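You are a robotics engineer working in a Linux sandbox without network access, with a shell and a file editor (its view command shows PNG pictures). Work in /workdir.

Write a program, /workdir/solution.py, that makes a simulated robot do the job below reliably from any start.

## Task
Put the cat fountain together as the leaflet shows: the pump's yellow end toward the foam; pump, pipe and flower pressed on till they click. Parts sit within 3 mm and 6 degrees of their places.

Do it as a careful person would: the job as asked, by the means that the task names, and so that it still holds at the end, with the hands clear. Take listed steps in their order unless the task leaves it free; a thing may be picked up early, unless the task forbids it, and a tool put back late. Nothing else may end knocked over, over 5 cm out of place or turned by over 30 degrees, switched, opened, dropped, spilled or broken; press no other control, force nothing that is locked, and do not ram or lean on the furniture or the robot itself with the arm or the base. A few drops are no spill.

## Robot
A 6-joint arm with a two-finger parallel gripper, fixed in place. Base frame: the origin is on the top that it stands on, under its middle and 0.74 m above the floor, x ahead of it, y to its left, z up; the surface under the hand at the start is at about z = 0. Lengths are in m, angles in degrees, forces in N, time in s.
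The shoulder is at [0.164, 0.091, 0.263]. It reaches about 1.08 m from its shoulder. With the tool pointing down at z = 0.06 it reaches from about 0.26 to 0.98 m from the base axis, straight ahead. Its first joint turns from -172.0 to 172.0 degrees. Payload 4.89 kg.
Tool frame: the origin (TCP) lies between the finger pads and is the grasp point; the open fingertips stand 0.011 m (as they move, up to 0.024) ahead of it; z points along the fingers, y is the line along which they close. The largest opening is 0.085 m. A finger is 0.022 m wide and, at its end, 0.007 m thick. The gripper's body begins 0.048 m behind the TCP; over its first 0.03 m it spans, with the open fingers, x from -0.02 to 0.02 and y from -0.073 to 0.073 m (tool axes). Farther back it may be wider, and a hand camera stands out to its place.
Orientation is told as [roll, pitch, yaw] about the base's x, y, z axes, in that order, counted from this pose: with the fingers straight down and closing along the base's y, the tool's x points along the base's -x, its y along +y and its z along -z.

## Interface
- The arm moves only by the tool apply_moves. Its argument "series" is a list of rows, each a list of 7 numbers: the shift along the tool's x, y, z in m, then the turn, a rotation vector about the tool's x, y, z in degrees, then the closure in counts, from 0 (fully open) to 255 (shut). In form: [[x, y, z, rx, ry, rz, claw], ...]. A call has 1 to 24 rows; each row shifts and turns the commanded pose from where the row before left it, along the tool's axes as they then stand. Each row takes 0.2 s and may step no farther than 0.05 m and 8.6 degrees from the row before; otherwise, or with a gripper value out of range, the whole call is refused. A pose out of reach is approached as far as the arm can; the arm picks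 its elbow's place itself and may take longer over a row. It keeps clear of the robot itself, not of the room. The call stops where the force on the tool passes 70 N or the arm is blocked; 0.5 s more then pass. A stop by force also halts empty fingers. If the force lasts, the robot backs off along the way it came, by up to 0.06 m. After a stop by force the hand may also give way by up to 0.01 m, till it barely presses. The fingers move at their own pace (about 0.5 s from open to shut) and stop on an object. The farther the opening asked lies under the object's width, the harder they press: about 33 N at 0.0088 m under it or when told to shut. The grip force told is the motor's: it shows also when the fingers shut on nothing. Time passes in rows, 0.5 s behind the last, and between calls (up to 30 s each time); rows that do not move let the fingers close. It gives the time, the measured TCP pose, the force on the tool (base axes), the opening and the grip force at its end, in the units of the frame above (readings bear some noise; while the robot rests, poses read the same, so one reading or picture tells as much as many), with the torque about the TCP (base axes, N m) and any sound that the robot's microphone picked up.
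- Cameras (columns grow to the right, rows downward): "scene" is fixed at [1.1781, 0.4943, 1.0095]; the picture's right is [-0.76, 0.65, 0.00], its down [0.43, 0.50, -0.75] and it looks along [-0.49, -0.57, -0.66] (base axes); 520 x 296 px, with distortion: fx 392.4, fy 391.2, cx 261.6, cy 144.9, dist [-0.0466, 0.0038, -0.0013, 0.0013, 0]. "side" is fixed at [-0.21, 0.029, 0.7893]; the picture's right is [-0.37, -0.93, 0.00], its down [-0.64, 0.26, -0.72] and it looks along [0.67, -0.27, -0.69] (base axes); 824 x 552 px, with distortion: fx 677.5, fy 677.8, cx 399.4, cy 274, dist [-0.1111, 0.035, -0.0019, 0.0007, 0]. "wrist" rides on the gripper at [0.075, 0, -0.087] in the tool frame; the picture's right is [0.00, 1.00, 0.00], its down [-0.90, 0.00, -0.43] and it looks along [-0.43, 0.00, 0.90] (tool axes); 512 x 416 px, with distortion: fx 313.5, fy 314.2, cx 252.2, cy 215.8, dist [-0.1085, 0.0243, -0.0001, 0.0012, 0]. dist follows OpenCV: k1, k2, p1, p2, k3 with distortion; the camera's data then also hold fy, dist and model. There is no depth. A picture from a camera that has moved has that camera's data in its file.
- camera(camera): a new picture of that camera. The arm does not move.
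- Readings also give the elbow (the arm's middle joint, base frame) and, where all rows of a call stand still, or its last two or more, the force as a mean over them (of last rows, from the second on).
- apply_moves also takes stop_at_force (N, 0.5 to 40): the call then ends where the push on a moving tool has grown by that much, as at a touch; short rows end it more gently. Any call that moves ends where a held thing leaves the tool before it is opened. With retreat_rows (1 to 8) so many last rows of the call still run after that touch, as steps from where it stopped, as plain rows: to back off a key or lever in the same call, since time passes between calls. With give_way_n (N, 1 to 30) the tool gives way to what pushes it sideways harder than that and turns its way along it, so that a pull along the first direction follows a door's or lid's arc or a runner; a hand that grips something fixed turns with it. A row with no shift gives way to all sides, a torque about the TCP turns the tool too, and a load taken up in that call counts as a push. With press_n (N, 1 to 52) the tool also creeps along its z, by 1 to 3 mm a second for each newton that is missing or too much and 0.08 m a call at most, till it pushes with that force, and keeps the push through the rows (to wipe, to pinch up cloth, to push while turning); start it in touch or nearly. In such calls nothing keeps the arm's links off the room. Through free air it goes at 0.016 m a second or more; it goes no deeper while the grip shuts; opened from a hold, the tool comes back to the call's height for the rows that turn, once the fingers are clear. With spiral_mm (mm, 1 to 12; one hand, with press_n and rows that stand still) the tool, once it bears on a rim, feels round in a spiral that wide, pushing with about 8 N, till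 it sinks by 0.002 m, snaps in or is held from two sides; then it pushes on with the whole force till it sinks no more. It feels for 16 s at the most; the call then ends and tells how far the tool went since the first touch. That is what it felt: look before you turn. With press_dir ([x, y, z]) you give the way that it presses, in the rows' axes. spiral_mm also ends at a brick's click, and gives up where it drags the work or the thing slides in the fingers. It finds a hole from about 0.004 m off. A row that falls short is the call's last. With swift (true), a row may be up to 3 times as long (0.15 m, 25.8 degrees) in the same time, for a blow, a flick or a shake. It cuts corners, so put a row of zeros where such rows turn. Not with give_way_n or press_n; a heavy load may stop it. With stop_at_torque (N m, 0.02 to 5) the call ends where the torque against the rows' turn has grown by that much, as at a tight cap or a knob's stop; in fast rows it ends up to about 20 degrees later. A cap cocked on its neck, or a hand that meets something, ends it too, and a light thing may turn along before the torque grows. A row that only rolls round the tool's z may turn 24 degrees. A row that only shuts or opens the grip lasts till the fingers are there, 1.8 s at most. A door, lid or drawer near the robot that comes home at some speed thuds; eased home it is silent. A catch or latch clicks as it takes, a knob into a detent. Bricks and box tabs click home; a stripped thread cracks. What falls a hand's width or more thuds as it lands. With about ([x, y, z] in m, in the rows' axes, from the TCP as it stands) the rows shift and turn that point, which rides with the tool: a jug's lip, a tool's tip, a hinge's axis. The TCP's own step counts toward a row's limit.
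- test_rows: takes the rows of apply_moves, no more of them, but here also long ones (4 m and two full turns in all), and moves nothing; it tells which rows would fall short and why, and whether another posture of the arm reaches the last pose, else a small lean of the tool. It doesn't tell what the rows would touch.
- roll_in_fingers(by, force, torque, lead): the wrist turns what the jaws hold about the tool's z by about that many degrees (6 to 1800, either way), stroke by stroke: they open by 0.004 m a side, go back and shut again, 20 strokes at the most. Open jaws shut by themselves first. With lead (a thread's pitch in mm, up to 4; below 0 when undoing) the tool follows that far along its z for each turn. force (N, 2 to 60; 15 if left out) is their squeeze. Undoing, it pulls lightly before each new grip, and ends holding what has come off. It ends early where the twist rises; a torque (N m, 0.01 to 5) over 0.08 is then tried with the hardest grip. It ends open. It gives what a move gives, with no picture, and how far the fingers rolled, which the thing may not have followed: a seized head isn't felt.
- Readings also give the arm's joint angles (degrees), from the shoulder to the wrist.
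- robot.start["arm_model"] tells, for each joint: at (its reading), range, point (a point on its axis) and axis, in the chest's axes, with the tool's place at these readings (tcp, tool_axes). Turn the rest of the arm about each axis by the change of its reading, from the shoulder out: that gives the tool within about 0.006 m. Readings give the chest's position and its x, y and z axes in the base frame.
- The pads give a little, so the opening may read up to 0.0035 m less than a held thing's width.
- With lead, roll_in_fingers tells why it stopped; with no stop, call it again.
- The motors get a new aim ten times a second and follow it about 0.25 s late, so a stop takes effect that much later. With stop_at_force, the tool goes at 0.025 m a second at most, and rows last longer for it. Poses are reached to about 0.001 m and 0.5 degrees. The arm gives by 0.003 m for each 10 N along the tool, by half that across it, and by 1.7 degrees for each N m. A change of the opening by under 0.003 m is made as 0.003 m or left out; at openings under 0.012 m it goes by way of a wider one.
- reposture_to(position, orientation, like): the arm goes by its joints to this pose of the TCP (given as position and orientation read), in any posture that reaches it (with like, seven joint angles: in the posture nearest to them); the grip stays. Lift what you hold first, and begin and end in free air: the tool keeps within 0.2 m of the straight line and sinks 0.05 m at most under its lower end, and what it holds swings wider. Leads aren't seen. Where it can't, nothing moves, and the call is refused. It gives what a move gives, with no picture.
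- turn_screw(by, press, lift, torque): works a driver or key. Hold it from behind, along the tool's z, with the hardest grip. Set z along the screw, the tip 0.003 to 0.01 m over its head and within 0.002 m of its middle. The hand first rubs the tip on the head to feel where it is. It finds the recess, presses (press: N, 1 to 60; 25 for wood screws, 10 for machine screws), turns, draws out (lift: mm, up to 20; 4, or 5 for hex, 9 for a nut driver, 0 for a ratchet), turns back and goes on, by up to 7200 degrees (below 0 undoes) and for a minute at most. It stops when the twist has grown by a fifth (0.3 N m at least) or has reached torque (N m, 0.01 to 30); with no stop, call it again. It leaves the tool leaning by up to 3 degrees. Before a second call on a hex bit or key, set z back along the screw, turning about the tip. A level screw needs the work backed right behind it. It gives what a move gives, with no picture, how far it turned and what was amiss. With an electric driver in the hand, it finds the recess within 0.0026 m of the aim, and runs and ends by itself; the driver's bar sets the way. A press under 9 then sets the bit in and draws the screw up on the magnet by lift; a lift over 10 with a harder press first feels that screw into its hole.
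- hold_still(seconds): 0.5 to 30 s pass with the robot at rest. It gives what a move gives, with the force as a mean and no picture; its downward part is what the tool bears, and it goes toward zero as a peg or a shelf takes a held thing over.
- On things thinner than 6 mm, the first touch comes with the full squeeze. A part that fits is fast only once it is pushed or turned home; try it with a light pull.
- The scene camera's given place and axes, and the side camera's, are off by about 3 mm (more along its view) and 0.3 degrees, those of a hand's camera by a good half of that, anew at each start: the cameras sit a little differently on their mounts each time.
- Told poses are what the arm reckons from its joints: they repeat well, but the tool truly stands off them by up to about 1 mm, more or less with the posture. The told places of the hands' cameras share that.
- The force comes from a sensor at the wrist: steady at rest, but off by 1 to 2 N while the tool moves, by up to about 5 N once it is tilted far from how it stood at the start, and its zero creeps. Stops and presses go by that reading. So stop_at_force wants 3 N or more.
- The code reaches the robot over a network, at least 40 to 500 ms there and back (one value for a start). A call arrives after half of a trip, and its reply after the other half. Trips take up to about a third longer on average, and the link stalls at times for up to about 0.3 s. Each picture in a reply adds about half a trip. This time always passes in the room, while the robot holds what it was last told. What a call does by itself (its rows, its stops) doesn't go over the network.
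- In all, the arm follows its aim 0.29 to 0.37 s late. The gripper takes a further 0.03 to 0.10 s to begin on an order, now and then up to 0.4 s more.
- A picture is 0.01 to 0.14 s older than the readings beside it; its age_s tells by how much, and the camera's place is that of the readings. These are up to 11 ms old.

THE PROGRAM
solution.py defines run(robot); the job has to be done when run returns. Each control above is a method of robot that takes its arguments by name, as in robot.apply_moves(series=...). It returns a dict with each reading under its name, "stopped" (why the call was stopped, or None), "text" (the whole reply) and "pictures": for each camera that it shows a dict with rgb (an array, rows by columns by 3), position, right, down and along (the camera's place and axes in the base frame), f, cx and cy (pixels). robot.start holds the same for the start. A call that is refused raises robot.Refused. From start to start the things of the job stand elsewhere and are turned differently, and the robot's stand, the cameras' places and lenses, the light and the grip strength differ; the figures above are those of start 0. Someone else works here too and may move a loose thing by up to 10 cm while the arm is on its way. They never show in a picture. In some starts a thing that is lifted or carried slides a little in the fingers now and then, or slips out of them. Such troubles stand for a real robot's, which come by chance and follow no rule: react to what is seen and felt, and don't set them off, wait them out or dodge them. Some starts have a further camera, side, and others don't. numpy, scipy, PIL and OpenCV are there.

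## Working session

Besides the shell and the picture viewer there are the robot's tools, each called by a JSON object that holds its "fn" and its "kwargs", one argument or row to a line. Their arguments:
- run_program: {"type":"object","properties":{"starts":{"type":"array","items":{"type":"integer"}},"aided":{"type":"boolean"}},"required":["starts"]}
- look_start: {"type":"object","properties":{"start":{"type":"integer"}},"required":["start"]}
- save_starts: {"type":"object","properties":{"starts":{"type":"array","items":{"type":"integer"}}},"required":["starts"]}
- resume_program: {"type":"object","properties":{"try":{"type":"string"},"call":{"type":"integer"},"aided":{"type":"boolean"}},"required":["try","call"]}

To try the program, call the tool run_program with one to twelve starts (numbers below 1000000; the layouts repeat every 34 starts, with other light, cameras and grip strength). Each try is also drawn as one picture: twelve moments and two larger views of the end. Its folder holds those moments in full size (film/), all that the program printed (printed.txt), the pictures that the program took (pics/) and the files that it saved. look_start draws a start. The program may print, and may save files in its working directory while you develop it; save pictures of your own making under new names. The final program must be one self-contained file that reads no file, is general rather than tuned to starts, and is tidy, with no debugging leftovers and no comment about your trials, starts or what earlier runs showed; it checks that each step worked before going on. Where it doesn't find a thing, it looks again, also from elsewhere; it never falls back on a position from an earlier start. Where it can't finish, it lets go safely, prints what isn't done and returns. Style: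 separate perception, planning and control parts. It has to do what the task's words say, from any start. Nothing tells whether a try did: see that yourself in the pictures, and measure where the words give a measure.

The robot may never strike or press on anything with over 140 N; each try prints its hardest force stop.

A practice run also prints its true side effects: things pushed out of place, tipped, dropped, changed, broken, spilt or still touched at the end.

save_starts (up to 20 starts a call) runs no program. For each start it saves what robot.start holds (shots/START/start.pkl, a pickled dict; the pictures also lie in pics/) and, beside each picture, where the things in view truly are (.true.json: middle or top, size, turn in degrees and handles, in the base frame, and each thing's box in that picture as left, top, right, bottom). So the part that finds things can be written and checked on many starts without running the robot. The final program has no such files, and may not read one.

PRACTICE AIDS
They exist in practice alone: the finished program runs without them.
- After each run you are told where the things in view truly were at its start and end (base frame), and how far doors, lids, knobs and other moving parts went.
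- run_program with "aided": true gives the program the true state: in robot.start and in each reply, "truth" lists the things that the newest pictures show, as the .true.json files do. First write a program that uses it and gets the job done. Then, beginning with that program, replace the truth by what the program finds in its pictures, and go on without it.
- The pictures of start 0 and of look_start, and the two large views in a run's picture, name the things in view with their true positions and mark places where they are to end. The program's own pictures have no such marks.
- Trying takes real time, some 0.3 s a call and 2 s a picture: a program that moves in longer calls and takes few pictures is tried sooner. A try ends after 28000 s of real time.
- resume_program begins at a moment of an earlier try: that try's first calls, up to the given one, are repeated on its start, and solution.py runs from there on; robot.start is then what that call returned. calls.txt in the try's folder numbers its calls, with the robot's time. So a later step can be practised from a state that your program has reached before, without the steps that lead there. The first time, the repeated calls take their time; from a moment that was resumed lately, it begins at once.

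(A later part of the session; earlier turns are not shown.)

{"fn": "run_program", "kwargs": {
  "starts": [42,49,50,52,53,54,56,57,58,59,60],
  "aided": true
}}

```text
start 42: the program ran to its end; ended at 366 s after 214 calls; force stops 0; side effects: none; picture: runs/020_start42/film.png
truly, at the start (base frame, m): fountain bowl middle [0.44, -0.139, 0.035], turned 63.0 degrees; foam strainer middle [0.382, 0.313, 0.014], turned 169.0 degrees; filter holder middle [0.595, -0.323, 0.015], turned -37.0 degrees; carbon filter middle [0.657, -0.086, 0.008], turned 140.0 degrees; carbon filter middle [0.895, -0.287, 0.008], turned 158.0 degrees; drinking dish middle [0.39, 0.117, 0.017], turned -145.0 degrees; fountain pump middle [0.485, 0.316, 0.02], turned -79.0 degrees; riser pipe middle [0.725, -0.186, 0.011], turned -61.0 degrees; flower spout middle [0.891, -0.088, 0.014], turned 75.0 degrees
truly, at the end (base frame, m): fountain bowl middle [0.44, -0.139, 0.035], turned 63.0 degrees; filter holder middle [0.441, -0.139, 0.063], turned -117.0 degrees; carbon filter middle [0.467, -0.091, 0.06], turned 62.0 degrees; carbon filter middle [0.416, -0.188, 0.06], turned 62.0 degrees; drinking dish middle [0.441, -0.139, 0.081], turned -117.0 degrees; fountain pump middle [0.44, -0.139, 0.026], turned 62.0 degrees; riser pipe middle [0.44, -0.139, 0.076], turned 106.0 degrees; flower spout middle [0.44, -0.139, 0.118], turned 63.0 degrees
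The fountain is put together.

start 49: the program ran to its end; ended at 322 s after 205 calls; force stops 0; side effects: none; picture: runs/020_start49/film.png
truly, at the start (base frame, m): fountain bowl middle [0.542, -0.246, 0.035], turned -177.0 degrees; foam strainer middle [0.892, -0.336, 0.014], turned -10.0 degrees; filter holder middle [0.322, -0.111, 0.015], turned 77.0 degrees; carbon filter middle [0.519, -0.397, 0.008], turned 176.0 degrees; carbon filter middle [0.15, -0.424, 0.008], turned -108.0 degrees; drinking dish middle [0.756, -0.379, 0.017], turned 84.0 degrees; fountain pump middle [0.825, -0.199, 0.02], turned 95.0 degrees; riser pipe middle [0.322, -0.285, 0.011], turned 20.0 degrees; flower spout middle [0.421, -0.446, 0.014], turned 121.0 degrees
truly, at the end (base frame, m): fountain bowl middle [0.542, -0.246, 0.035], turned -177.0 degrees; foam strainer middle [0.503, -0.248, 0.02], turned 3.0 degrees; filter holder middle [0.542, -0.246, 0.063], turned 3.0 degrees; carbon filter middle [0.487, -0.249, 0.06], turned -177.0 degrees; carbon filter middle [0.597, -0.243, 0.06], turned 3.0 degrees; drinking dish middle [0.542, -0.246, 0.081], turned 3.0 degrees; fountain pump middle [0.542, -0.246, 0.026], turned -177.0 degrees; riser pipe middle [0.542, -0.246, 0.076], turned 80.0 degrees; flower spout middle [0.542, -0.246, 0.118], turned 123.0 degrees; leaflet middle [0.446, -0.614, 0.133], turned 178.0 degrees
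The fountain is put together.

start 50: the program ran to its end; ended at 389 s after 243 calls; force stops 0; side effects: none; picture: runs/020_start50/film.png
truly, at the start (base frame, m): fountain bowl middle [0.526, -0.193, 0.035], turned 95.0 degrees; foam strainer middle [0.929, -0.216, 0.014], turned 149.0 degrees; filter holder middle [0.309, -0.111, 0.015], turned 81.0 degrees; carbon filter middle [0.5, -0.407, 0.008], turned -132.0 degrees; carbon filter middle [0.327, -0.407, 0.008], turned -16.0 degrees; drinking dish middle [0.738, -0.381, 0.017], turned 92.0 degrees; fountain pump middle [0.73, -0.195, 0.02], turned 123.0 degrees; riser pipe middle [0.198, -0.392, 0.011], turned 117.0 degrees; flower spout middle [0.308, -0.29, 0.014], turned -84.0 degrees; long oak board middle [-0.02, -0.37, 0.008], turned 179.0 degrees; leaflet middle [0.552, -0.627, 0.133], turned -180.0 degrees
truly, at the end (base frame, m): fountain bowl middle [0.526, -0.193, 0.035], turned 95.0 degrees; foam strainer middle [0.523, -0.154, 0.02], turned 95.0 degrees; filter holder middle [0.527, -0.192, 0.063], turned 95.0 degrees; carbon filter middle [0.522, -0.138, 0.06], turned -85.0 degrees; carbon filter middle [0.532, -0.247, 0.06], turned 95.0 degrees; drinking dish middle [0.526, -0.193, 0.081], turned 95.0 degrees; fountain pump middle [0.526, -0.193, 0.026], turned 95.0 degrees; riser pipe middle [0.526, -0.193, 0.076], turned 147.0 degrees; flower spout middle [0.526, -0.193, 0.118], turned -25.0 degrees
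dish: the arm stopped on its way (stopped in row 5: the held thing left the tool; the commanded pose is now the measured one)
then: the part has left the fingers
The fountain is put together.

start 52: the program ran to its end; ended at 444 s after 224 calls; force stops 0; side effects: none; picture: runs/020_start52/film.png
truly, at the start (base frame, m): fountain bowl middle [0.348, 0.028, 0.035], turned -146.0 degrees; foam strainer middle [0.138, 0.436, 0.014], turned -132.0 degrees; filter holder middle [0.421, -0.229, 0.015], turned -116.0 degrees; carbon filter middle [0.492, 0.143, 0.008], turned 174.0 degrees; carbon filter middle [0.566, 0.096, 0.008], turned -45.0 degrees; drinking dish middle [0.29, 0.272, 0.017], turned -125.0 degrees; fountain pump middle [0.102, 0.338, 0.02], turned 1.0 degrees; riser pipe middle [0.612, 0.012, 0.011], turned 100.0 degrees; flower spout middle [0.738, -0.108, 0.014], turned -102.0 degrees; leaflet middle [0.653, 0.309, 0.133], turned -44.0 degrees
truly, at the end (base frame, m): fountain bowl middle [0.348, 0.028, 0.035], turned -146.0 degrees; foam strainer middle [0.315, 0.005, 0.02], turned -145.0 degrees; filter holder middle [0.348, 0.028, 0.063], turned -146.0 degrees; carbon filter middle [0.303, -0.003, 0.06], turned 35.0 degrees; carbon filter middle [0.393, 0.059, 0.06], turned -145.0 degrees; drinking dish middle [0.348, 0.028, 0.081], turned -145.0 degrees; fountain pump middle [0.348, 0.028, 0.026], turned -146.0 degrees; riser pipe middle [0.348, 0.028, 0.076], turned -103.0 degrees; flower spout middle [0.348, 0.028, 0.118], turned -85.0 degrees
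pump: the arm stopped on its way (stopped in row 5: the held thing left the tool; the commanded pose is now the measured one)
then: the part has left the fingers
pump: the part has been moved
first filter: the part has been moved
The fountain is put together.

start 53: the program ran to its end; ended at 462 s after 289 calls; force stops 0; side effects: none; picture: runs/020_start53/film.png
truly, at the start (base frame, m): fountain bowl middle [0.21, -0.536, 0.035], turned 3.0 degrees; foam strainer middle [0.163, -0.248, 0.014], turned 36.0 degrees; filter holder middle [0.21, -0.784, 0.015], turned -61.0 degrees; carbon filter middle [0.467, -0.509, 0.008], turned 69.0 degrees; carbon filter middle [0.374, -0.834, 0.008], turned 174.0 degrees; drinking dish middle [0.44, -0.258, 0.017], turned -29.0 degrees; fountain pump middle [0.163, -0.369, 0.02], turned -105.0 degrees; riser pipe middle [0.541, -0.857, 0.011], turned 15.0 degrees; flower spout middle [0.449, -0.683, 0.014], turned 14.0 degrees
truly, at the end (base frame, m): fountain bowl middle [0.21, -0.536, 0.035], turned 3.0 degrees; foam strainer middle [0.249, -0.534, 0.02], turned 3.0 degrees; filter holder middle [0.21, -0.537, 0.063], turned 3.0 degrees; carbon filter middle [0.265, -0.534, 0.06], turned 3.0 degrees; carbon filter middle [0.155, -0.539, 0.06], turned -177.0 degrees; drinking dish middle [0.21, -0.536, 0.081], turned 3.0 degrees; fountain pump middle [0.21, -0.536, 0.026], turned 3.0 degrees; riser pipe middle [0.21, -0.536, 0.076], turned 131.0 degrees; flower spout middle [0.21, -0.536, 0.118], turned 3.0 degrees
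first filter: the arm stopped on its way (stopped in row 6: the held thing left the tool; the commanded pose is now the measured one)
then: the part has left the fingers
first filter: the arm stopped on its way (stopped in row 5: the held thing left the tool; the commanded pose is now the measured one)
then: the part has left the fingers
second filter: the arm stopped on its way (stopped in row 4: the held thing left the tool; the commanded pose is now the measured one)
then: the part has left the fingers
flower: the arm stopped on its way (stopped in row 5: the held thing left the tool; the commanded pose is now the measured one)
then: the part has left the fingers
The fountain is put together.

start 54: the program ran to its end; ended at 407 s after 231 calls; force stops 0; side effects: none; picture: runs/020_start54/film.png
truly, at the start (base frame, m): fountain bowl middle [0.18, -0.484, 0.035], turned -55.0 degrees; foam strainer middle [0.268, -0.309, 0.014], turned -173.0 degrees; filter holder middle [0.102, -0.729, 0.015], turned 162.0 degrees; carbon filter middle [0.408, -0.586, 0.008], turned 93.0 degrees; carbon filter middle [0.375, -0.835, 0.008], turned -158.0 degrees; drinking dish middle [0.404, -0.418, 0.017], turned 83.0 degrees; fountain pump middle [0.48, -0.225, 0.02], turned -122.0 degrees; riser pipe middle [0.455, -0.928, 0.011], turned -81.0 degrees; flower spout middle [0.321, -0.681, 0.014], turned -180.0 degrees
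truly, at the end (base frame, m): fountain bowl middle [0.179, -0.483, 0.035], turned -55.0 degrees; foam strainer middle [0.201, -0.517, 0.02], turned 125.0 degrees; filter holder middle [0.179, -0.484, 0.063], turned 125.0 degrees; carbon filter middle [0.211, -0.529, 0.06], turned 125.0 degrees; carbon filter middle [0.148, -0.439, 0.06], turned 125.0 degrees; drinking dish middle [0.178, -0.484, 0.081], turned -55.0 degrees; fountain pump middle [0.179, -0.483, 0.026], turned -55.0 degrees; riser pipe middle [0.179, -0.483, 0.076], turned 72.0 degrees; flower spout middle [0.179, -0.483, 0.118], turned -175.0 degrees
The fountain is put together.

start 56: the program ran to its end; ended at 409 s after 260 calls; force stops 0; side effects: none; picture: runs/020_start56/film.png
truly, at the start (base frame, m): fountain bowl middle [0.38, -0.473, 0.035], turned 57.0 degrees; foam strainer middle [0.485, -0.31, 0.014], turned 140.0 degrees; filter holder middle [0.364, -0.709, 0.015], turned 5.0 degrees; carbon filter middle [0.464, -0.921, 0.008], turned -28.0 degrees; carbon filter middle [0.509, -0.745, 0.008], turned -173.0 degrees; drinking dish middle [0.266, -0.193, 0.017], turned -155.0 degrees; fountain pump middle [0.504, -0.233, 0.02], turned -133.0 degrees; riser pipe middle [0.174, -0.867, 0.011], turned 32.0 degrees; flower spout middle [0.307, -0.907, 0.014], turned 92.0 degrees
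truly, at the end (base frame, m): fountain bowl middle [0.381, -0.473, 0.035], turned 57.0 degrees; foam strainer middle [0.403, -0.44, 0.02], turned 58.0 degrees; filter holder middle [0.381, -0.474, 0.063], turned 57.0 degrees; carbon filter middle [0.352, -0.52, 0.06], turned 57.0 degrees; carbon filter middle [0.411, -0.428, 0.06], turned -123.0 degrees; drinking dish middle [0.381, -0.472, 0.081], turned -123.0 degrees; fountain pump middle [0.381, -0.473, 0.026], turned 57.0 degrees; riser pipe middle [0.381, -0.473, 0.076], turned 177.0 degrees; flower spout middle [0.381, -0.473, 0.118], turned 116.0 degrees; leaflet middle [0.671, -0.577, 0.133], turned -86.0 degrees
filter holder: the arm stopped on its way (stopped in row 6: the held thing left the tool; the commanded pose is now the measured one)
then: the part has left the fingers
second filter: the arm stopped on its way (stopped in row 6: the held thing left the tool; the commanded pose is now the measured one)
then: the part has left the fingers
second filter: the arm stopped on its way (stopped in row 6: the held thing left the tool; the commanded pose is now the measured one)
then: the part has left the fingers
second filter: the arm stopped on its way (stopped in row 11: the held thing left the tool; the commanded pose is now the measured one)
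then: the part has left the fingers
The fountain is put together.

start 57: the program ran to its end; ended at 428 s after 234 calls; force stops 0; side effects: none; picture: runs/020_start57/film.png
truly, at the start (base frame, m): fountain bowl middle [0.62, 0.421, 0.035], turned 64.0 degrees; foam strainer middle [0.86, 0.324, 0.014], turned 111.0 degrees; filter holder middle [0.448, 0.226, 0.015], turned -28.0 degrees; carbon filter middle [0.586, 0.068, 0.008], turned 32.0 degrees; carbon filter middle [0.471, -0.09, 0.008], turned 153.0 degrees; drinking dish middle [0.69, 0.181, 0.017], turned 44.0 degrees; fountain pump middle [0.955, 0.39, 0.02], turned -129.0 degrees; riser pipe middle [0.343, -0.171, 0.011], turned 178.0 degrees; flower spout middle [0.274, 0.192, 0.014], turned 156.0 degrees; long oak board middle [0.248, -0.276, 0.008], turned -136.0 degrees; leaflet middle [0.824, -0.049, 0.133], turned -133.0 degrees
truly, at the end (base frame, m): fountain bowl middle [0.621, 0.422, 0.035], turned 64.0 degrees; foam strainer middle [0.638, 0.458, 0.02], turned 64.0 degrees; filter holder middle [0.622, 0.422, 0.063], turned -116.0 degrees; carbon filter middle [0.645, 0.472, 0.06], turned 65.0 degrees; carbon filter middle [0.598, 0.372, 0.06], turned -115.0 degrees; drinking dish middle [0.621, 0.421, 0.081], turned 64.0 degrees; fountain pump middle [0.621, 0.422, 0.026], turned 65.0 degrees; riser pipe middle [0.621, 0.422, 0.076], turned -63.0 degrees; flower spout middle [0.621, 0.422, 0.118], turned -176.0 degrees
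The fountain is put together.

start 58: the program ran to its end; ended at 3725 s after 1579 calls; force stops 0; side effects: none; picture: runs/020_start58/film.png
truly, at the start (base frame, m): fountain bowl middle [0.588, -0.182, 0.035], turned 164.0 degrees; foam strainer middle [0.781, -0.27, 0.014], turned 60.0 degrees; filter holder middle [0.297, -0.17, 0.015], turned -162.0 degrees; carbon filter middle [0.533, -0.398, 0.008], turned 171.0 degrees; carbon filter middle [0.309, -0.462, 0.008], turned -29.0 degrees; drinking dish middle [0.714, -0.424, 0.017], turned 171.0 degrees; fountain pump middle [0.913, -0.341, 0.02], turned 142.0 degrees; riser pipe middle [0.394, -0.36, 0.011], turned -70.0 degrees; flower spout middle [0.162, -0.474, 0.014], turned 93.0 degrees
truly, at the end (base frame, m): fountain bowl middle [0.588, -0.182, 0.035], turned 164.0 degrees; foam strainer middle [0.55, -0.171, 0.02], turned -16.0 degrees; filter holder middle [0.588, -0.183, 0.063], turned 164.0 degrees; carbon filter middle [0.488, -0.455, 0.008], turned 9.0 degrees; carbon filter middle [0.536, -0.167, 0.06], turned -17.0 degrees; drinking dish middle [0.714, -0.424, 0.017], turned 171.0 degrees; fountain pump middle [0.588, -0.182, 0.026], turned 163.0 degrees; riser pipe middle [0.588, -0.182, 0.076], turned 140.0 degrees; flower spout middle [0.162, -0.474, 0.014], turned 93.0 degrees; leaflet middle [0.614, -0.63, 0.133], turned -180.0 degrees
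pump: the arm stopped on its way (stopped in row 7: the held thing left the tool; the commanded pose is now the measured one)
then: the part has left the fingers
pipe: the part does not go in
then: the arm stopped on its way (None)
then: the arm stopped on its way (None)
pipe: the part has been moved
first filter: the arm stopped on its way (stopped in row 6: the held thing left the tool; the commanded pose is now the measured one)
then: the part has left the fingers
second filter: the part was not found
second filter: the part was not found
second filter: the part was not found
second filter: the part was not found
second filter: the part was not found
second filter: the part was not found
second filter: the part was not found
second filter: the part was not found
second filter: the part was not found
second filter: the part was not found
Stopped: gave up on the second filter
Not done: second filter, dish, flower

start 59: the program ran to its end; ended at 498 s after 244 calls; force stops 0; side effects: none; picture: runs/020_start59/film.png
truly, at the start (base frame, m): fountain bowl middle [0.639, -0.241, 0.035], turned 0.0 degrees; foam strainer middle [0.591, -0.545, 0.014], turned -88.0 degrees; filter holder middle [0.31, -0.223, 0.015], turned 171.0 degrees; carbon filter middle [0.405, -0.464, 0.008], turned 151.0 degrees; carbon filter middle [0.189, -0.49, 0.008], turned 104.0 degrees; drinking dish middle [0.667, -0.429, 0.017], turned 175.0 degrees; fountain pump middle [0.944, -0.249, 0.02], turned 36.0 degrees; riser pipe middle [0.169, -0.287, 0.038], turned 158.0 degrees; flower spout middle [0.144, -0.372, 0.014], turned 12.0 degrees; long oak board middle [-0.02, -0.42, 0.008], turned 179.0 degrees
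truly, at the end (base frame, m): fountain bowl middle [0.639, -0.241, 0.035], turned 0.0 degrees; foam strainer middle [0.679, -0.241, 0.02], turned -180.0 degrees; filter holder middle [0.64, -0.241, 0.063], turned -180.0 degrees; carbon filter middle [0.695, -0.241, 0.06], turned -179.0 degrees; carbon filter middle [0.585, -0.241, 0.06], turned -180.0 degrees; drinking dish middle [0.64, -0.24, 0.081], turned -180.0 degrees; fountain pump middle [0.639, -0.241, 0.026], turned 0.0 degrees; riser pipe middle [0.639, -0.241, 0.076], turned -142.0 degrees; flower spout middle [0.639, -0.241, 0.118], turned 60.0 degrees
foam: the part has been moved
The fountain is put together.

start 60: the program ran to its end; ended at 111 s after 39 calls; force stops 0; side effects: none; picture: runs/020_start60/film.png
truly, at the start (base frame, m): fountain bowl middle [0.557, -0.133, 0.035], turned -15.0 degrees; foam strainer middle [0.77, -0.213, 0.014], turned -28.0 degrees; filter holder middle [0.286, -0.225, 0.015], turned -81.0 degrees; carbon filter middle [0.561, -0.295, 0.008], turned 62.0 degrees; carbon filter middle [0.157, -0.423, 0.008], turned -128.0 degrees; drinking dish middle [0.807, -0.34, 0.017], turned 6.0 degrees; fountain pump middle [0.847, -0.485, 0.02], turned -118.0 degrees; riser pipe middle [0.242, -0.067, 0.038], turned -168.0 degrees; flower spout middle [0.135, -0.3, 0.014], turned -109.0 degrees; long oak board middle [-0.02, -0.37, 0.008], turned 179.0 degrees; leaflet middle [0.543, -0.542, 0.133], turned -179.0 degrees
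truly, at the end (base frame, m): fountain bowl middle [0.557, -0.133, 0.035], turned -15.0 degrees; foam strainer middle [0.77, -0.213, 0.014], turned -28.0 degrees; filter holder middle [0.286, -0.225, 0.015], turned -81.0 degrees; carbon filter middle [0.561, -0.295, 0.008], turned 62.0 degrees; carbon filter middle [0.157, -0.423, 0.008], turned -128.0 degrees; drinking dish middle [0.807, -0.34, 0.017], turned 6.0 degrees; fountain pump middle [0.847, -0.485, 0.02], turned -118.0 degrees; riser pipe middle [0.242, -0.067, 0.038], turned -168.0 degrees; flower spout middle [0.135, -0.3, 0.014], turned -109.0 degrees; leaflet middle [0.543, -0.542, 0.133], turned -179.0 degrees; ribbed drying mat middle [1.08, -0.37, 0.003], turned -179.0 degrees
pump: there is no way to take the part there
pump: there is no way to take the part there
pump: the part has been moved
pump: there is no way to take the part there
pump: there is no way to take the part there
pump: there is no way to take the part there
pump: there is no way to take the part there
pump: there is no way to take the part there
pump: there is no way to take the part there
pump: there is no way to take the part there
Stopped: gave up on the pump
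Not done: pump, foam, pipe, filter holder, first filter, second filter, dish, flower
```

```bash
cd /workdir/dev; ls; wc -l src/*; cat show.sh brief.sh; ./brief.sh 020_start58 | head -150
```

```text
a.png
b.png
ba.py
ba2.py
brief.sh
build.py
c.png
common.py
crop.py
d.png
devhooks.py
exl.py
exp1.py
exp2.py
exp3.py
exp_tail.py
explore_lib.py
h1.txt
h2.txt
kin.py
lay.py
layouts.txt
leaflets.pkl
lib.py
m2.py
mkexp.py
move.txt
move1.txt
proto_models.py
rect.py
selfcol.py
sheet0.png
sheet1.png
sheet2.png
show.sh
slides.py
spot_after.txt
spot_before.txt
src
src_v1
src_v2
sub.py
t_admit.py
t_col.py
t_cols.py
t_dbg.py
t_find.py
t_flat.py
t_held.py
t_hit.py
t_hit2.py
t_hue.py
t_leaf.py
t_leaf2.py
t_pipe.py
t_plan.py
t_pole.py
t_self.py
t_settle.py
t_slips.py
t_sliver.py
t_spot.py
t_stand.py
t_true_hold.py
t_yaw.py
tumble.txt
tumble1.txt
vis.py
vw.py
   137 src/a0a_head.py
    38 src/a0b_hand.py
   119 src/a1_shapes.py
   209 src/a2_parts.py
   181 src/a3_fit.py
   132 src/a4a_find.py
   232 src/a4b_eye.py
   168 src/a5_plan.py
   227 src/a6_tasks.py
    83 src/a7_arm.py
   139 src/a8_scout.py
   332 src/a9_job.py
  1997 total
#!/bin/bash
# show.sh 009_37
sed -e "/> hardest press[^/]*\/ stops so far: [0-9]*$/d" -e "s/np.float64//g" -e "s/stopped in row [0-9]*: the force on the tool changed by as much as was asked;.*/TOUCH/" /workdir/runs/${1/_/_start}/log.txt | awk '/\] view /{v=$3; next} {if(v){printf "v%s ",v; v=""} print}'
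#!/bin/bash
for d in /workdir/runs/$1*; do echo "== $(basename $d)"; sed -e 's/np.float64//g' $d/log.txt | grep -E "${2:-^[^[]|CHECK|slid|snap|mount|landmarks|left the tool|thud|top }" | cut -c1-170; done
== 020_start58
[0] landmarks 0.66 0.81 1.2,2.1,-0
[18] mount [0.04 0.2  0.97] [-0.16  0.2  -0.01] [(0.7092398874842626), (0.4238546683504895)] -0.7,-0.2,-0
[70]    > stopped in row 7: the held thing left the tool; the commanded pose is now the measured one
pump: the arm stopped on its way (stopped in row 7: the held thing left the tool; the commanded pose is now the measured one)
[70] held pump slid-twist [-0.26 -0.93 -0.01] [  0.02  -0.01 -12.1 ] [0.03 0.03 0.18 0.09 0.24]
then: the part has left the fingers
[105] held pump slid-swung [ 0.12  0.04 -0.04] [-0.02  2.14 -0.01] [0.61 0.71 0.61 0.68 0.7 ]
[115]    > heard: snap
[121] CHECK pump [-0.55  0.17  0.  ] [ 0.    0.   -0.47] 0.51 [-0.62 -1.49 -1.97] [-3.27 -1.34  0.33] 0.6 True
[152] CHECK foam [ 0.06 -0.29  0.  ] [0.   0.   0.36] 0.63 [ 7.02 -0.23  0.37] [  0.47 -16.53   0.31] 0.81 False
pipe: the part does not go in
[272] held pipe slid-sag [-0.03  0.4   9.38] [-0.05 -0.   -1.95] [0.12 0.12 0.19 0.25 0.27]
then: the arm stopped on its way (None)
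then: the arm stopped on its way (None)
pipe: the part has been moved
[323] held pipe slid-swung [-0.15  0.6  -0.2 ] [-0.04 -4.91 -0.07] [0.41 0.49 0.41 0.48 0.52]
[332] CHECK pipe [1.34 0.31 0.  ] [ 0.    0.   -0.22] 0.58 [-0.53  0.05  1.68] [-0.39 -0.73 -0.06] 0.6 False
[340] top 0.71
[344]    > heard: snap
[381] CHECK filter holder [ 0.39 -0.57  0.  ] [0.   0.   0.09] 0.78 [ 0.4  -0.51  0.61] [-0.16  0.02  0.09] 0.79 False
[395]    > stopped in row 6: the held thing left the tool; the commanded pose is now the measured one
first filter: the arm stopped on its way (stopped in row 6: the held thing left the tool; the commanded pose is now the measured one)
then: the part has left the fingers
[616] CHECK first filter [-0.84  0.71  0.  ] [ 0.    0.   -0.16] 0.79 [-0.86  0.9  -1.07] [ 0.53  0.07 -0.17] 0.81 False
second filter: the part was not found
second filter: the part was not found
second filter: the part was not found
second filter: the part was not found
second filter: the part was not found
second filter: the part was not found
second filter: the part was not found
second filter: the part was not found
second filter: the part was not found
second filter: the part was not found
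Stopped: gave up on the second filter
Not done: second filter, dish, flower
```

```bash
cd /workdir/dev; cat src/a0a_head.py src/a0b_hand.py src/a1_shapes.py src/a2_parts.py
```

```text
"""Puts the cat fountain together in the order of its leaflet.

Pump, foam, riser pipe, filter holder, two carbon filters, dish and flower go into
the bowl one after the other. Each part is found by fitting its edge model to the
hand camera's pictures, is measured again in the fingers, is fed in under force
control, and is checked in its place before the next one is fetched.

Sections: geometry, part models, perception, planning, control.
Lengths are in metres, angles in degrees, and poses are 4 x 4 matrices.
"""
import itertools
import re
from collections import namedtuple
from dataclasses import dataclass, field
from functools import cached_property

import cv2
import numpy as np
from scipy import ndimage, spatial
from scipy.sparse import csgraph
from scipy.spatial.transform import Rotation

# ======================================================================================
# Geometry
# ======================================================================================

X, Y, Z = np.eye(3)


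def pose(rotation=None, position=(0.0, 0.0, 0.0)):
    matrix = np.eye(4)
    if rotation is not None:
        matrix[:3, :3] = rotation
    matrix[:3, 3] = position
    return matrix


def shift(x=0.0, y=0.0, z=0.0):
    return pose(position=(x, y, z))


def turn(axis, degrees):
    return pose(cv2.Rodrigues(np.radians(degrees) * np.asarray(axis, float))[0])


def nudge(step):
    """Pose from a shift (three lengths) and a rotation vector (three angles)."""
    return pose(cv2.Rodrigues(np.radians(np.asarray(step[3:6], float)))[0], step[:3])


def flat_pose(x, y, yaw, z=0.0):
    return shift(x, y, z) @ turn(Z, yaw)


def inverse(matrix):
    return pose(matrix[:3, :3].T, -matrix[:3, :3].T @ matrix[:3, 3])


def moved(matrix, points):
    return np.asarray(points, float) @ matrix[:3, :3].T + matrix[:3, 3]


def unit(vectors):
    return vectors / np.maximum(np.linalg.norm(vectors, axis=-1, keepdims=True), 1e-12)


def wrap(angle, period=360.0):
    return (angle + period / 2) % period - period / 2


def heading(vector):
    return np.degrees(np.arctan2(vector[1], vector[0]))


def angle_between(a, b):
    return np.degrees(np.arccos(np.clip(unit(a) @ unit(b), -1.0, 1.0)))


def levelled(matrix):
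    """The nearest pose that stands flat on the table."""
    return flat_pose(*matrix[:2, 3], heading(matrix[:2, 0]))


def rotation_vector(matrix):
    return np.degrees(Rotation.from_matrix(matrix[:3, :3]).as_rotvec())


def distance(a, b):
    return float(np.linalg.norm(a[:3, 3] - b[:3, 3]))


def raised(matrix, height):
    return shift(z=height) @ matrix


def between(a, b, share):
    step = inverse(a) @ b
    return a @ nudge(share * np.r_[step[:3, 3], rotation_vector(step)])


def turn_between(a, b):
    return float(np.linalg.norm(rotation_vector(inverse(a) @ b)))


class Solid:
    """A convex body: the points p with normals @ p <= offsets."""

    def __init__(self, normals, offsets):
        self.normals, self.offsets = normals, offsets

    @classmethod
    def box(cls, low, high):
        return cls(np.vstack([np.eye(3), -np.eye(3)]), np.r_[np.maximum(low, high), -np.minimum(low, high)])

    @classmethod
    def drum(cls, radius, bottom, top, sides=16):
        angles = np.arange(sides) * 2 * np.pi / sides
        normals = np.vstack([np.c_[np.cos(angles), np.sin(angles), 0 * angles], Z, -Z])
        return cls(normals, np.r_[np.full(sides, radius), top, -bottom])

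    def at(self, matrix, grown=0.0):
        normals = self.normals @ matrix[:3, :3].T
        return Solid(normals, self.offsets + normals @ matrix[:3, 3] + grown)

    def gaps(self, points):
        """How far each point lies outside (never more than its true distance)."""
        return (points @ self.normals.T - self.offsets).max(axis=-1)

    def hides(self, points):
        """Whether the body lies between the origin and each point."""
        rate = points @ self.normals.T
        share = self.offsets / np.where(np.abs(rate) < 1e-12, 1e-12, rate)
        enters = np.where(rate < 0, share, 0.0).max(axis=1)
        leaves = np.where(rate >= 0, share, 1.0).min(axis=1)
        return np.maximum(enters, 0.0) < np.minimum(leaves, 1.0)


# ======================================================================================
# Hand model
# ======================================================================================

WIDEST = 0.0853
PAD = 0.011
POINTING_DOWN = pose(np.diag([-1.0, 1.0, -1.0]))
CAMERA_MOUNT = shift(0.075, 0.0, -0.0878) @ turn(Y, -25.5) @ turn(Z, 90)


def tip_reach(opening):
    """How far the fingertips stand ahead of the tool's origin; they swing on an arc."""
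    return np.sqrt(0.0571 ** 2 - (0.0376 - (0.085 - opening) / 2) ** 2) - 0.032


def hand_balls(opening):
    """The hand as rows of x, y, z and radius in the tool's frame."""
    inner, tip = opening / 2, tip_reach(opening)
    outline = np.array([(0.02, 0.007, -0.06), (PAD, inner, tip - 0.0375), (PAD, inner, tip), (PAD, inner + 0.007, tip),
                        (0.0135, inner + 0.013, tip - 0.02), (0.0135, inner + 0.018, tip - 0.0375),
                        (0.0195, inner + 0.032, tip - 0.051), (0.02, 0.07, -0.075)])
    rail = np.vstack([np.linspace(a, b, 2 + int(np.linalg.norm(b - a) / 0.008)) for a, b in zip(outline, outline[1:])])
    fingers = np.vstack([rail * (x, y, 1) for x in (-1, 0, 1) for y in (-1, 1)])
    palm = [(0, 0, -0.068, 0.02), (0, 0, -0.1, 0.041), (0, 0, -0.13, 0.041), (0, 0, -0.16, 0.041)]
    camera = [(0.079, 0, -0.097, 0.03), (0.05, 0, -0.125, 0.025)]
    return np.vstack([np.c_[fingers, np.zeros(len(fingers))], palm, camera])


def hand_solids(opening):
    """What the hand hides from its own camera, in the tool's frame."""
    inner, tip = opening / 2, tip_reach(opening)
    solids = [Solid.box((-0.04, -0.04, -0.2), (0.021, 0.04, -0.047))]
    for side in (-1, 1):
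        solids.append(Solid.box((-0.0125, side * (inner - 0.0003), tip - 0.04), (0.0125, side * (inner + 0.014), tip + 0.001)))
        solids.append(Solid.box((-0.02, side * (inner - 0.002), -0.08), (0.02, side * (inner + 0.033), tip - 0.036)))
    return solids


# ======================================================================================
# Part models
# ======================================================================================

DARKER, EITHER, LIGHTER = -1.0, 0.0, 1.0
TEAL, BLUE, YELLOW, GREEN, DARK, PALE, GREY, BARE = range(8)


def rounded_rectangle(x0, x1, y0, y1, radius=0.0):
    """Corner points, anticlockwise."""
    corners = ((x1, y1, -1, -1), (x0, y1, 1, -1), (x0, y0, 1, 1), (x1, y0, -1, 1))
    points = []
    for quarter, (x, y, sx, sy) in enumerate(corners):
        for angle in np.radians(90 * quarter + np.linspace(0, 90, 4 if radius else 1)):
            points.append((x + radius * (sx + np.cos(angle)), y + radius * (sy + np.sin(angle))))
    return np.array(points)


def circle(radius, count=28):
    angles = np.arange(count) * 2 * np.pi / count
    return np.reshape(radius, (-1, 1)) / np.cos(np.pi / count) * np.c_[np.cos(angles), np.sin(angles)]


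class Shape:
    """The edges and colours that a thing shows in a picture, and the solids that it fills.

    An edge sample is directed and has the thing on its left. It shows while its left
    face is turned to the camera and its right face away (a zero normal sets no
    condition). A rounded edge shows one radius farther to the right.
    """

    def __init__(self, spacing=0.002, turned=False):
        self.spacing = spacing
        self.turned = turned  # it looks alike from all sides, and has soft edges
        self.samples = np.zeros((0, 15))
        self.solids = []
        self.spots = []

    def edge(self, start, end, left=(0, 0, 0), right=(0, 0, 0), radius=0.0, tone=EITHER, weight=1.0):
        if not weight:
            return
        start, end = np.asarray(start, float), np.asarray(end, float)
        length = np.linalg.norm(end - start)
        count = max(1, round(length / self.spacing))
        points = start + np.outer((np.arange(count) + 0.5) / count, end - start)
        weight *= min(1.0, length / self.spacing)
        common = np.r_[unit(end - start), left, right, radius, tone, weight]
        self.samples = np.vstack([self.samples, np.c_[points, np.tile(common, (count, 1))]])

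    def mark(self, outline, z, **look):
        """An outline on a face that looks up."""
        for a, b in zip(outline, np.roll(outline, -1, axis=0)):
            self.edge((*a, z), (*b, z), left=Z, **look)

    def prism(self, outline, bottom, top, foot=0.5, **look):
        """The silhouette of an upright prism; foot weighs its lower edge, often in shadow."""
        sides = unit(np.roll(outline, -1, axis=0) - outline)
        normals = np.c_[sides[:, 1], -sides[:, 0], np.zeros(len(sides))]
        low = dict(look, weight=foot * look.get("weight", 1.0))
        for a, b, normal, before in zip(outline, np.roll(outline, -1, axis=0), normals,
                                        np.roll(normals, 1, axis=0)):
            self.edge((*a, top), (*b, top), Z, normal, **look)
            self.edge((*b, top), (*a, top), normal, Z, **look)
            self.edge((*a, bottom), (*b, bottom), normal, -Z, **low)
            self.edge((*b, bottom), (*a, bottom), -Z, normal, **low)
            if top - bottom > 0.004:
                self.edge((*a, bottom), (*a, top), before, normal, **look)
                self.edge((*a, top), (*a, bottom), normal, before, **look)

    def block(self, low, high, radius, **look):
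        """A box with rounded edges."""
        (x0, y0, z0), (x1, y1, z1) = np.add(low, radius), np.subtract(high, radius)
        self.prism(rounded_rectangle(x0, x1, y0, y1), z0, z1, radius=radius, **look)
        self.solids.append(Solid.box(low, high))

    def cylinder(self, radius, bottom, top, ends=(1.0, 1.0), crease=0.0, **look):
        """A cylinder about z; ends weighs its lower and upper rims, and crease their near halves."""
        self.edge((0, 0, bottom), (0, 0, top), radius=radius, **look)
        self.edge((0, 0, top), (0, 0, bottom), radius=radius, **look)
        rim = circle(radius)
        for a, b in zip(rim, np.roll(rim, -1, axis=0)):
            normal = unit(np.r_[a + b, 0.0])
            for z, end, weight in ((bottom, -Z, ends[0]), (top, Z, ends[1])):
                rim_look = dict(look, weight=weight * look.get("weight", 1.0))
                first, second = ((*a, z), (*b, z)) if end[2] > 0 else ((*b, z), (*a, z))
                self.edge(first, second, end, normal, **rim_look)
                self.edge(second, first, normal, end, **rim_look)
                self.edge(first, second, end, -normal, weight=weight * crease)
        self.solids.append(Solid.drum(radius, bottom, top))

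    def slots(self, middle, half_length, half_width, count, z):
        """Two rows of dark slots, a centimetre apart, on both sides of the middle."""
        for x, y in itertools.product((-middle, middle), (np.arange(count) - count // 2) * 0.01):
            self.mark(rounded_rectangle(x - half_length, x + half_length, y - half_width, y + half_width),
                      z, tone=DARKER, weight=0.6)

    def paint(self, colour, *grids, side=None):
        """A patch that has to show this colour, as grids of xs, ys and zs; on a side, only while that is up."""
        self.spots.append((colour, np.array([point for grid in grids for point in itertools.product(*grid)]), side))

    def patches(self, where):
        return [(colour, points) for colour, points, side in self.spots if side is None or where[2, :3] @ side > 0.7]

    def visible(self, place, blockers=()):
        """The samples that show with the shape at this place in the camera's frame."""
        samples = self.samples
        towards = unit(inverse(place)[:3, 3] - samples[:, :3])
        left, right = samples[:, 6:9], samples[:, 9:12]
        shows = (((left * towards).sum(axis=1) > 0) | ~left.any(axis=1)) & ((right * towards).sum(axis=1) <= 0)
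        outward = np.cross(samples[:, 3:6], towards)
        shows &= np.linalg.norm(outward, axis=1) > 0.2
        points = samples[:, :3] + samples[:, 12:13] * unit(outward)
        seen = moved(place, points)
        shows &= seen[:, 2] > 0.02
        for solid in [own.at(place, -0.0015) for own in self.solids] + list(blockers):
            shows[shows] = ~solid.hides(seen[shows])
        return np.flatnonzero(shows), points[shows]


# A way to hold a part: the tool's pose in the part's frame, the part's width there,
# and how much less it is liked than the best way.
Hold = namedtuple("Hold", "tool width cost")
SLANTS = (-55, -45, -35, -15, 0, 15, 35, 45, 55)


def pinches(x, y, lowest, width, yaws, cost=0.0, rest=np.eye(4), leans=range(-45, 46, 5)):
    """Holds on a part in a rest pose, with the pads no lower than the given height.

    The jaws close along y turned by each yaw, and the hand leans about that line.
    """
    holds = []
    for yaw, lean in itertools.product(yaws, leans):
        height = lowest + PAD * (abs(np.cos(np.radians(lean))) + abs(np.sin(np.radians(lean))))
        tool = flat_pose(x, y, yaw, height) @ turn(Y, lean) @ POINTING_DOWN @ shift(z=PAD - tip_reach(width))
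        holds.append(Hold(inverse(rest) @ tool, width, cost))
    return holds


@dataclass(eq=False)
class Kind:
    """A kind of part. Its frame lies in the middle of its underside."""
    name: str
    shape: Shape
    period: float                                # the turn about z after which it is the same
    holds: list = field(default_factory=list)
    rests: list = field(default_factory=lambda: [np.eye(4)])
    tumbles: list = field(default_factory=list)  # further rest poses, which it may take if it falls
    entry: float = 0.0                           # height over its seat at which it can first touch
    pushes: tuple = (4.0, 9.0)                   # the forces with which it is fed in
    fair_cost: float = 1.3                       # a dearer hold is worth a stopover
    knob: float = 0.0                            # height at which a part that clicks is pressed on
    soft: bool = False
    plain: float = 0.35                          # the score from which it counts as seen

    def rest_like(self, where):
        """The rest pose that is most like this pose."""
        return min(self.rests + self.tumbles, key=lambda rest: angle_between(rest[2, :3], where[2, :3]))

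    @cached_property
    def radius(self):
        return np.linalg.norm(self.shape.samples[:, :2], axis=1).max()

    @property
    def large(self):
        """Whether it is large enough for a slight tilt to show in a picture."""
        return self.radius > 0.04


def make_bowl():
    shape = Shape(0.003)
    shape.prism(rounded_rectangle(-0.0982, 0.0982, -0.0731, 0.0731, 0.0085), 0.004, 0.068, foot=0.3, radius=0.002)
    shape.prism(rounded_rectangle(-0.0985, 0.0985, -0.0725, 0.0725, 0.0085)[::-1], 0.067, 0.068,
                foot=0.0, radius=0.002, weight=0.3)
    shape.spacing = 0.002
    shape.prism(rounded_rectangle(-0.0273, 0.052, -0.0215, 0.0215), 0.006, 0.0139)
    shape.mark(rounded_rectangle(-0.0247, 0.0247, -0.0187, 0.0187), 0.0139)
    shape.mark(rounded_rectangle(0.0297, 0.0491, -0.0187, 0.0187), 0.0139)
    shape.solids.append(Solid.box((-0.1, -0.075, 0.0), (0.1, 0.075, 0.006)))
    for side in (-1, 1):
        shape.solids.append(Solid.box((-0.1, side * 0.071, 0.0), (0.1, side * 0.075, 0.07)))
        shape.solids.append(Solid.box((side * 0.096, -0.075, 0.0), (side * 0.1, 0.075, 0.07)))
        shape.solids.append(Solid.box((-0.0273, side * 0.019, 0.0), (0.052, side * 0.0215, 0.014)))
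    shape.paint(TEAL, ((-0.07, -0.04, 0.07), (-0.04, 0.04), [0.006]), ((-0.07, 0.0, 0.07), (-0.073, 0.073), [0.068]))
    return Kind("bowl", shape, 360)


def make_pump():
    shape = Shape(0.0015)
    shape.block((-0.024, -0.018, 0.0), (0.0145, 0.018, 0.032), 0.0023, tone=DARKER)
    shape.block((0.0145, -0.018, 0.0), (0.024, 0.018, 0.032), 0.002)
    shape.cylinder(0.0055, 0.032, 0.04, ends=(0, 1), weight=0.4)
    shape.paint(DARK, ((-0.018, -0.006, 0.008), (-0.012, 0.012), [0.032]), side=Z)
    shape.paint(YELLOW, ([0.0195], (-0.011, 0.0, 0.011), [0.032]), side=Z)
    for sign, colour in ((-1, DARK), (1, YELLOW)):
        shape.paint(DARK, ((-0.018, -0.006, 0.008), [sign * 0.018], (0.006, 0.026)), side=sign * Y)
        shape.paint(YELLOW, ([0.0195], [sign * 0.018], (0.007, 0.016, 0.025)), side=sign * Y)
        shape.paint(colour, ([sign * 0.024], (-0.011, 0.011), (0.007, 0.025)), side=sign * X)
    holds = pinches(0, 0, 0.013, 0.036, (0, 180)) + pinches(0, 0, 0.013, 0.048, (90, 270), cost=0.3)
    tumbles = [shift(z=height) @ turn(axis, angle) @ shift(z=-0.016)
               for axis, height in ((X, 0.018), (Y, 0.024)) for angle in (-90, 90)]
    holds += [hold for rest, width, yaw in zip(tumbles, (0.048, 0.048, 0.036, 0.036), (90, 90, 0, 0))
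              for hold in pinches(0, 0, 0.008, width, (yaw, yaw + 180), 2.0, rest, SLANTS)]
    return Kind("pump", shape, 360, holds, tumbles=tumbles, entry=0.008, knob=0.04, plain=0.27)


def foam_shape(thickness=0.018, width=0.036):
    shape = Shape(0.0015)
    shape.block((-thickness / 2, -width / 2, 0.0), (thickness / 2, width / 2, 0.028), 0.0018)
    shape.paint(BLUE, ((-0.004, 0.004), (-0.011, 0.0, 0.011), (0.009, 0.019)))
    return shape


def make_foam():
    holds = pinches(0, 0, 0.013, 0.036, (0, 180)) + pinches(0, 0, 0.013, 0.018, (90, 270), cost=0.3)
    tumbles = [shift(z=height) @ turn(axis, angle) @ shift(z=-0.014)
               for axis, height in ((Y, 0.009), (X, 0.018)) for angle in (-90, 90)]
    holds += [hold for rest, width, yaw in zip(tumbles, (0.036, 0.036, 0.018, 0.018), (0, 0, 90, 90))
              for hold in pinches(*moved(rest, 0.02 * Z)[:2], 0.003, width, (yaw, yaw + 180), 2.0, rest, SLANTS)]
    return Kind("foam", foam_shape(), 180, holds, tumbles=tumbles, entry=0.008, pushes=(3.5,), soft=True)


def make_pipe():
    shape = Shape(0.0015, turned=True)
    shape.cylinder(0.012, 0.0, 0.009, crease=0.6)
    shape.cylinder(0.009, 0.009, 0.066, ends=(0, 1), crease=0.6)
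    shape.cylinder(0.005, 0.066, 0.0745, ends=(0, 1))
    shape.paint(GREY, ([-0.005], (-0.003, 0.003), (0.005, 0.02, 0.035, 0.05, 0.06)))
    for side in (-1, 1):
        shape.paint(BARE, ([0.0], [side * 0.019], (0.005, 0.025, 0.045, 0.065)), ([0.0], [0.0], [0.037 + side * 0.055]))
    lying = shift(z=0.0106) @ turn(Y, 92.6) @ shift(z=-0.0375)
    across = pinches(0.012, 0, 0.0025, 0.018, (0, 180), rest=lying, leans=range(-60, 61, 5))
    rolled = pinches(0.012, 0, 0.006, 0.018, (0, 180), rest=lying)
    holds = (across + pinches(0, 0, 0.04, 0.018, range(0, 360, 30), leans=range(-45, 46, 15))
             + [Hold(turn(Z, roll) @ hold.tool, hold.width, 1.0) for hold in rolled for roll in (-14, -7, 7, 14)])
    return Kind("pipe", shape, 15, holds, [lying, np.eye(4)], entry=0.008, fair_cost=3.6, knob=0.0745, plain=0.22)


def make_holder():
    shape = Shape(0.003)
    shape.prism(rounded_rectangle(-0.094, 0.094, -0.069, 0.069, 0.006), 0.0, 0.004, tone=LIGHTER)
    shape.solids.append(Solid.box((-0.094, -0.069, 0.0), (0.094, 0.069, 0.004)))
    shape.slots(0.055, 0.014, 0.0014, 9, 0.004)
    for middle, wall in itertools.product((-0.055, 0.055), (0.0, 0.0023)):
        x, y = 0.0221 + wall, 0.0512 + wall
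        shape.mark(rounded_rectangle(middle - x, middle + x, -y, y), 0.0085, weight=0.3)
    shape.mark(circle(0.0099), 0.03, tone=DARKER)
    shape.cylinder(0.0158, 0.004, 0.03, ends=(0, 1), weight=0.3)
    shape.paint(PALE, ((-0.085, -0.025, 0.025, 0.085), (-0.06, 0.06), [0.004]))
    holds = pinches(0, 0, 0.0125, 0.032, (90, 270)) + pinches(0, 0, 0.0125, 0.032, range(0, 360, 15), cost=1.0)
    return Kind("holder", shape, 180, holds, entry=0.064, pushes=(4.0,), plain=0.45)


def make_filter():
    shape = Shape(0.003)
    shape.prism(rounded_rectangle(-0.02, 0.02, -0.049, 0.049, 0.003), 0.001, 0.015, radius=0.001)
    shape.solids.append(Solid.box((-0.021, -0.05, 0.0), (0.021, 0.05, 0.016)))
    shape.mark(rounded_rectangle(-0.017, 0.017, -0.046, 0.046), 0.016, tone=DARKER)
    shape.paint(DARK, ((-0.01, 0.01), (-0.036, 0.0, 0.036), [0.016]))
    shape.paint(GREEN, ((-0.019, 0.019), (-0.04, -0.015, 0.015, 0.04), [0.016]))
    holds = [hold for y in (-0.03, 0.0, 0.03) for hold in pinches(0, y, 0.0065, 0.042, (90, 270), 8 * abs(y))]
    return Kind("filter", shape, 180, holds, entry=0.018)


def make_dish():
    shape = Shape(0.003)
    shape.prism(rounded_rectangle(-0.0986, 0.0986, -0.0736, 0.0736), 0.005, 0.0165, weight=0.5)
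    shape.solids.append(Solid.box((-0.1, -0.075, 0.003), (0.1, 0.075, 0.0095)))
    shape.slots(0.069, 0.009, 0.0012, 7, 0.0095)
    shape.mark(circle(0.017), 0.034, tone=DARKER)
    shape.cylinder(0.022, 0.0095, 0.034, ends=(0, 1), weight=0.3)
    shape.paint(PALE, ((-0.08, -0.04, 0.04, 0.08), (-0.05, 0.05), [0.0095]))
    holds = pinches(0, 0, 0.014, 0.044, (90, 270)) + pinches(0, 0, 0.014, 0.044, range(0, 360, 15), cost=1.0)
    return Kind("dish", shape, 180, holds, entry=0.049)


def make_flower():
    shape = Shape(0.0015)
    waves = 6 * np.arange(60) * 2 * np.pi / 60
    petals = circle(0.0234 - 0.0025 * np.cos(waves) + 0.0002 * np.cos(2 * waves), 60)
    shape.prism(petals, 0.0118, 0.0175, foot=1.0, radius=0.0018)
    shape.solids += [Solid.drum(0.0225, 0.01, 0.0193), Solid.drum(0.01, 0.0, 0.01)]
    shape.cylinder(0.0108, 0.021, 0.027, tone=DARKER)
    shape.paint(YELLOW, ((-0.004, 0.004), (-0.004, 0.004), [0.027]))
    shape.paint(PALE, ((-0.016, 0.016), (-0.009, 0.009), [0.0193]), ([0.0], (-0.019, 0.019), [0.0193]))
    return Kind("flower", shape, 60, pinches(0, 0, 0.007, 0.054, range(0, 360, 30)), entry=0.009, knob=0.027, plain=0.3)


def make_leaflet():
    """The leaflet leans on its own stand, just in front of a wall."""
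    shape = Shape(0.008)
    corners = [(-0.21, -0.095, 0.0), (0.21, -0.095, 0.0), (0.21, 0.055, 0.265), (-0.21, 0.055, 0.265)]
    face = unit(np.array([0.0, -0.265, 0.15]))
    for a, b in zip(corners, np.roll(corners, -1, axis=0)):
        shape.edge(a, b, left=face, tone=LIGHTER)
    body = Solid.box((-0.21, -0.095, 0.0), (0.21, 0.1, 0.265))
    shape.solids.append(Solid(np.vstack([body.normals, face]), np.r_[body.offsets, face @ corners[0]]))
    return Kind("leaflet", shape, 360)


BOWL, PUMP, FOAM, PIPE = make_bowl(), make_pump(), make_foam(), make_pipe()
HOLDER, FILTER, DISH, FLOWER = make_holder(), make_filter(), make_dish(), make_flower()
LEAFLET = make_leaflet()

# The leaflet's steps: each part, its seat in the bowl's frame, and the earlier step that takes it.
Step = namedtuple("Step", "name kind seat base")
STEPS = (
    Step("pump", PUMP, shift(0.0, 0.0, 0.006), None),
    Step("foam", FOAM, shift(0.0394, 0.0, 0.006), None),
    Step("pipe", PIPE, shift(0.0, 0.0, 0.038), "pump"),
    Step("filter holder", HOLDER, shift(0.0, 0.0, 0.048), "pipe"),
    Step("first filter", FILTER, shift(0.055, 0.0, 0.052), "filter holder"),
    Step("second filter", FILTER, shift(-0.055, 0.0, 0.052), "filter holder"),
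    Step("dish", DISH, shift(0.0, 0.0, 0.064), None),
    Step("flower", FLOWER, shift(0.0, 0.0, 0.104), "pipe"),
)


@dataclass(eq=False)
class Thing:
    """A thing in the room, where it was last seen."""
    kind: Kind
    pose: np.ndarray
    clicked: bool = False

    def solids(self):
        return [solid.at(self.pose) for solid in self.kind.shape.solids]
```

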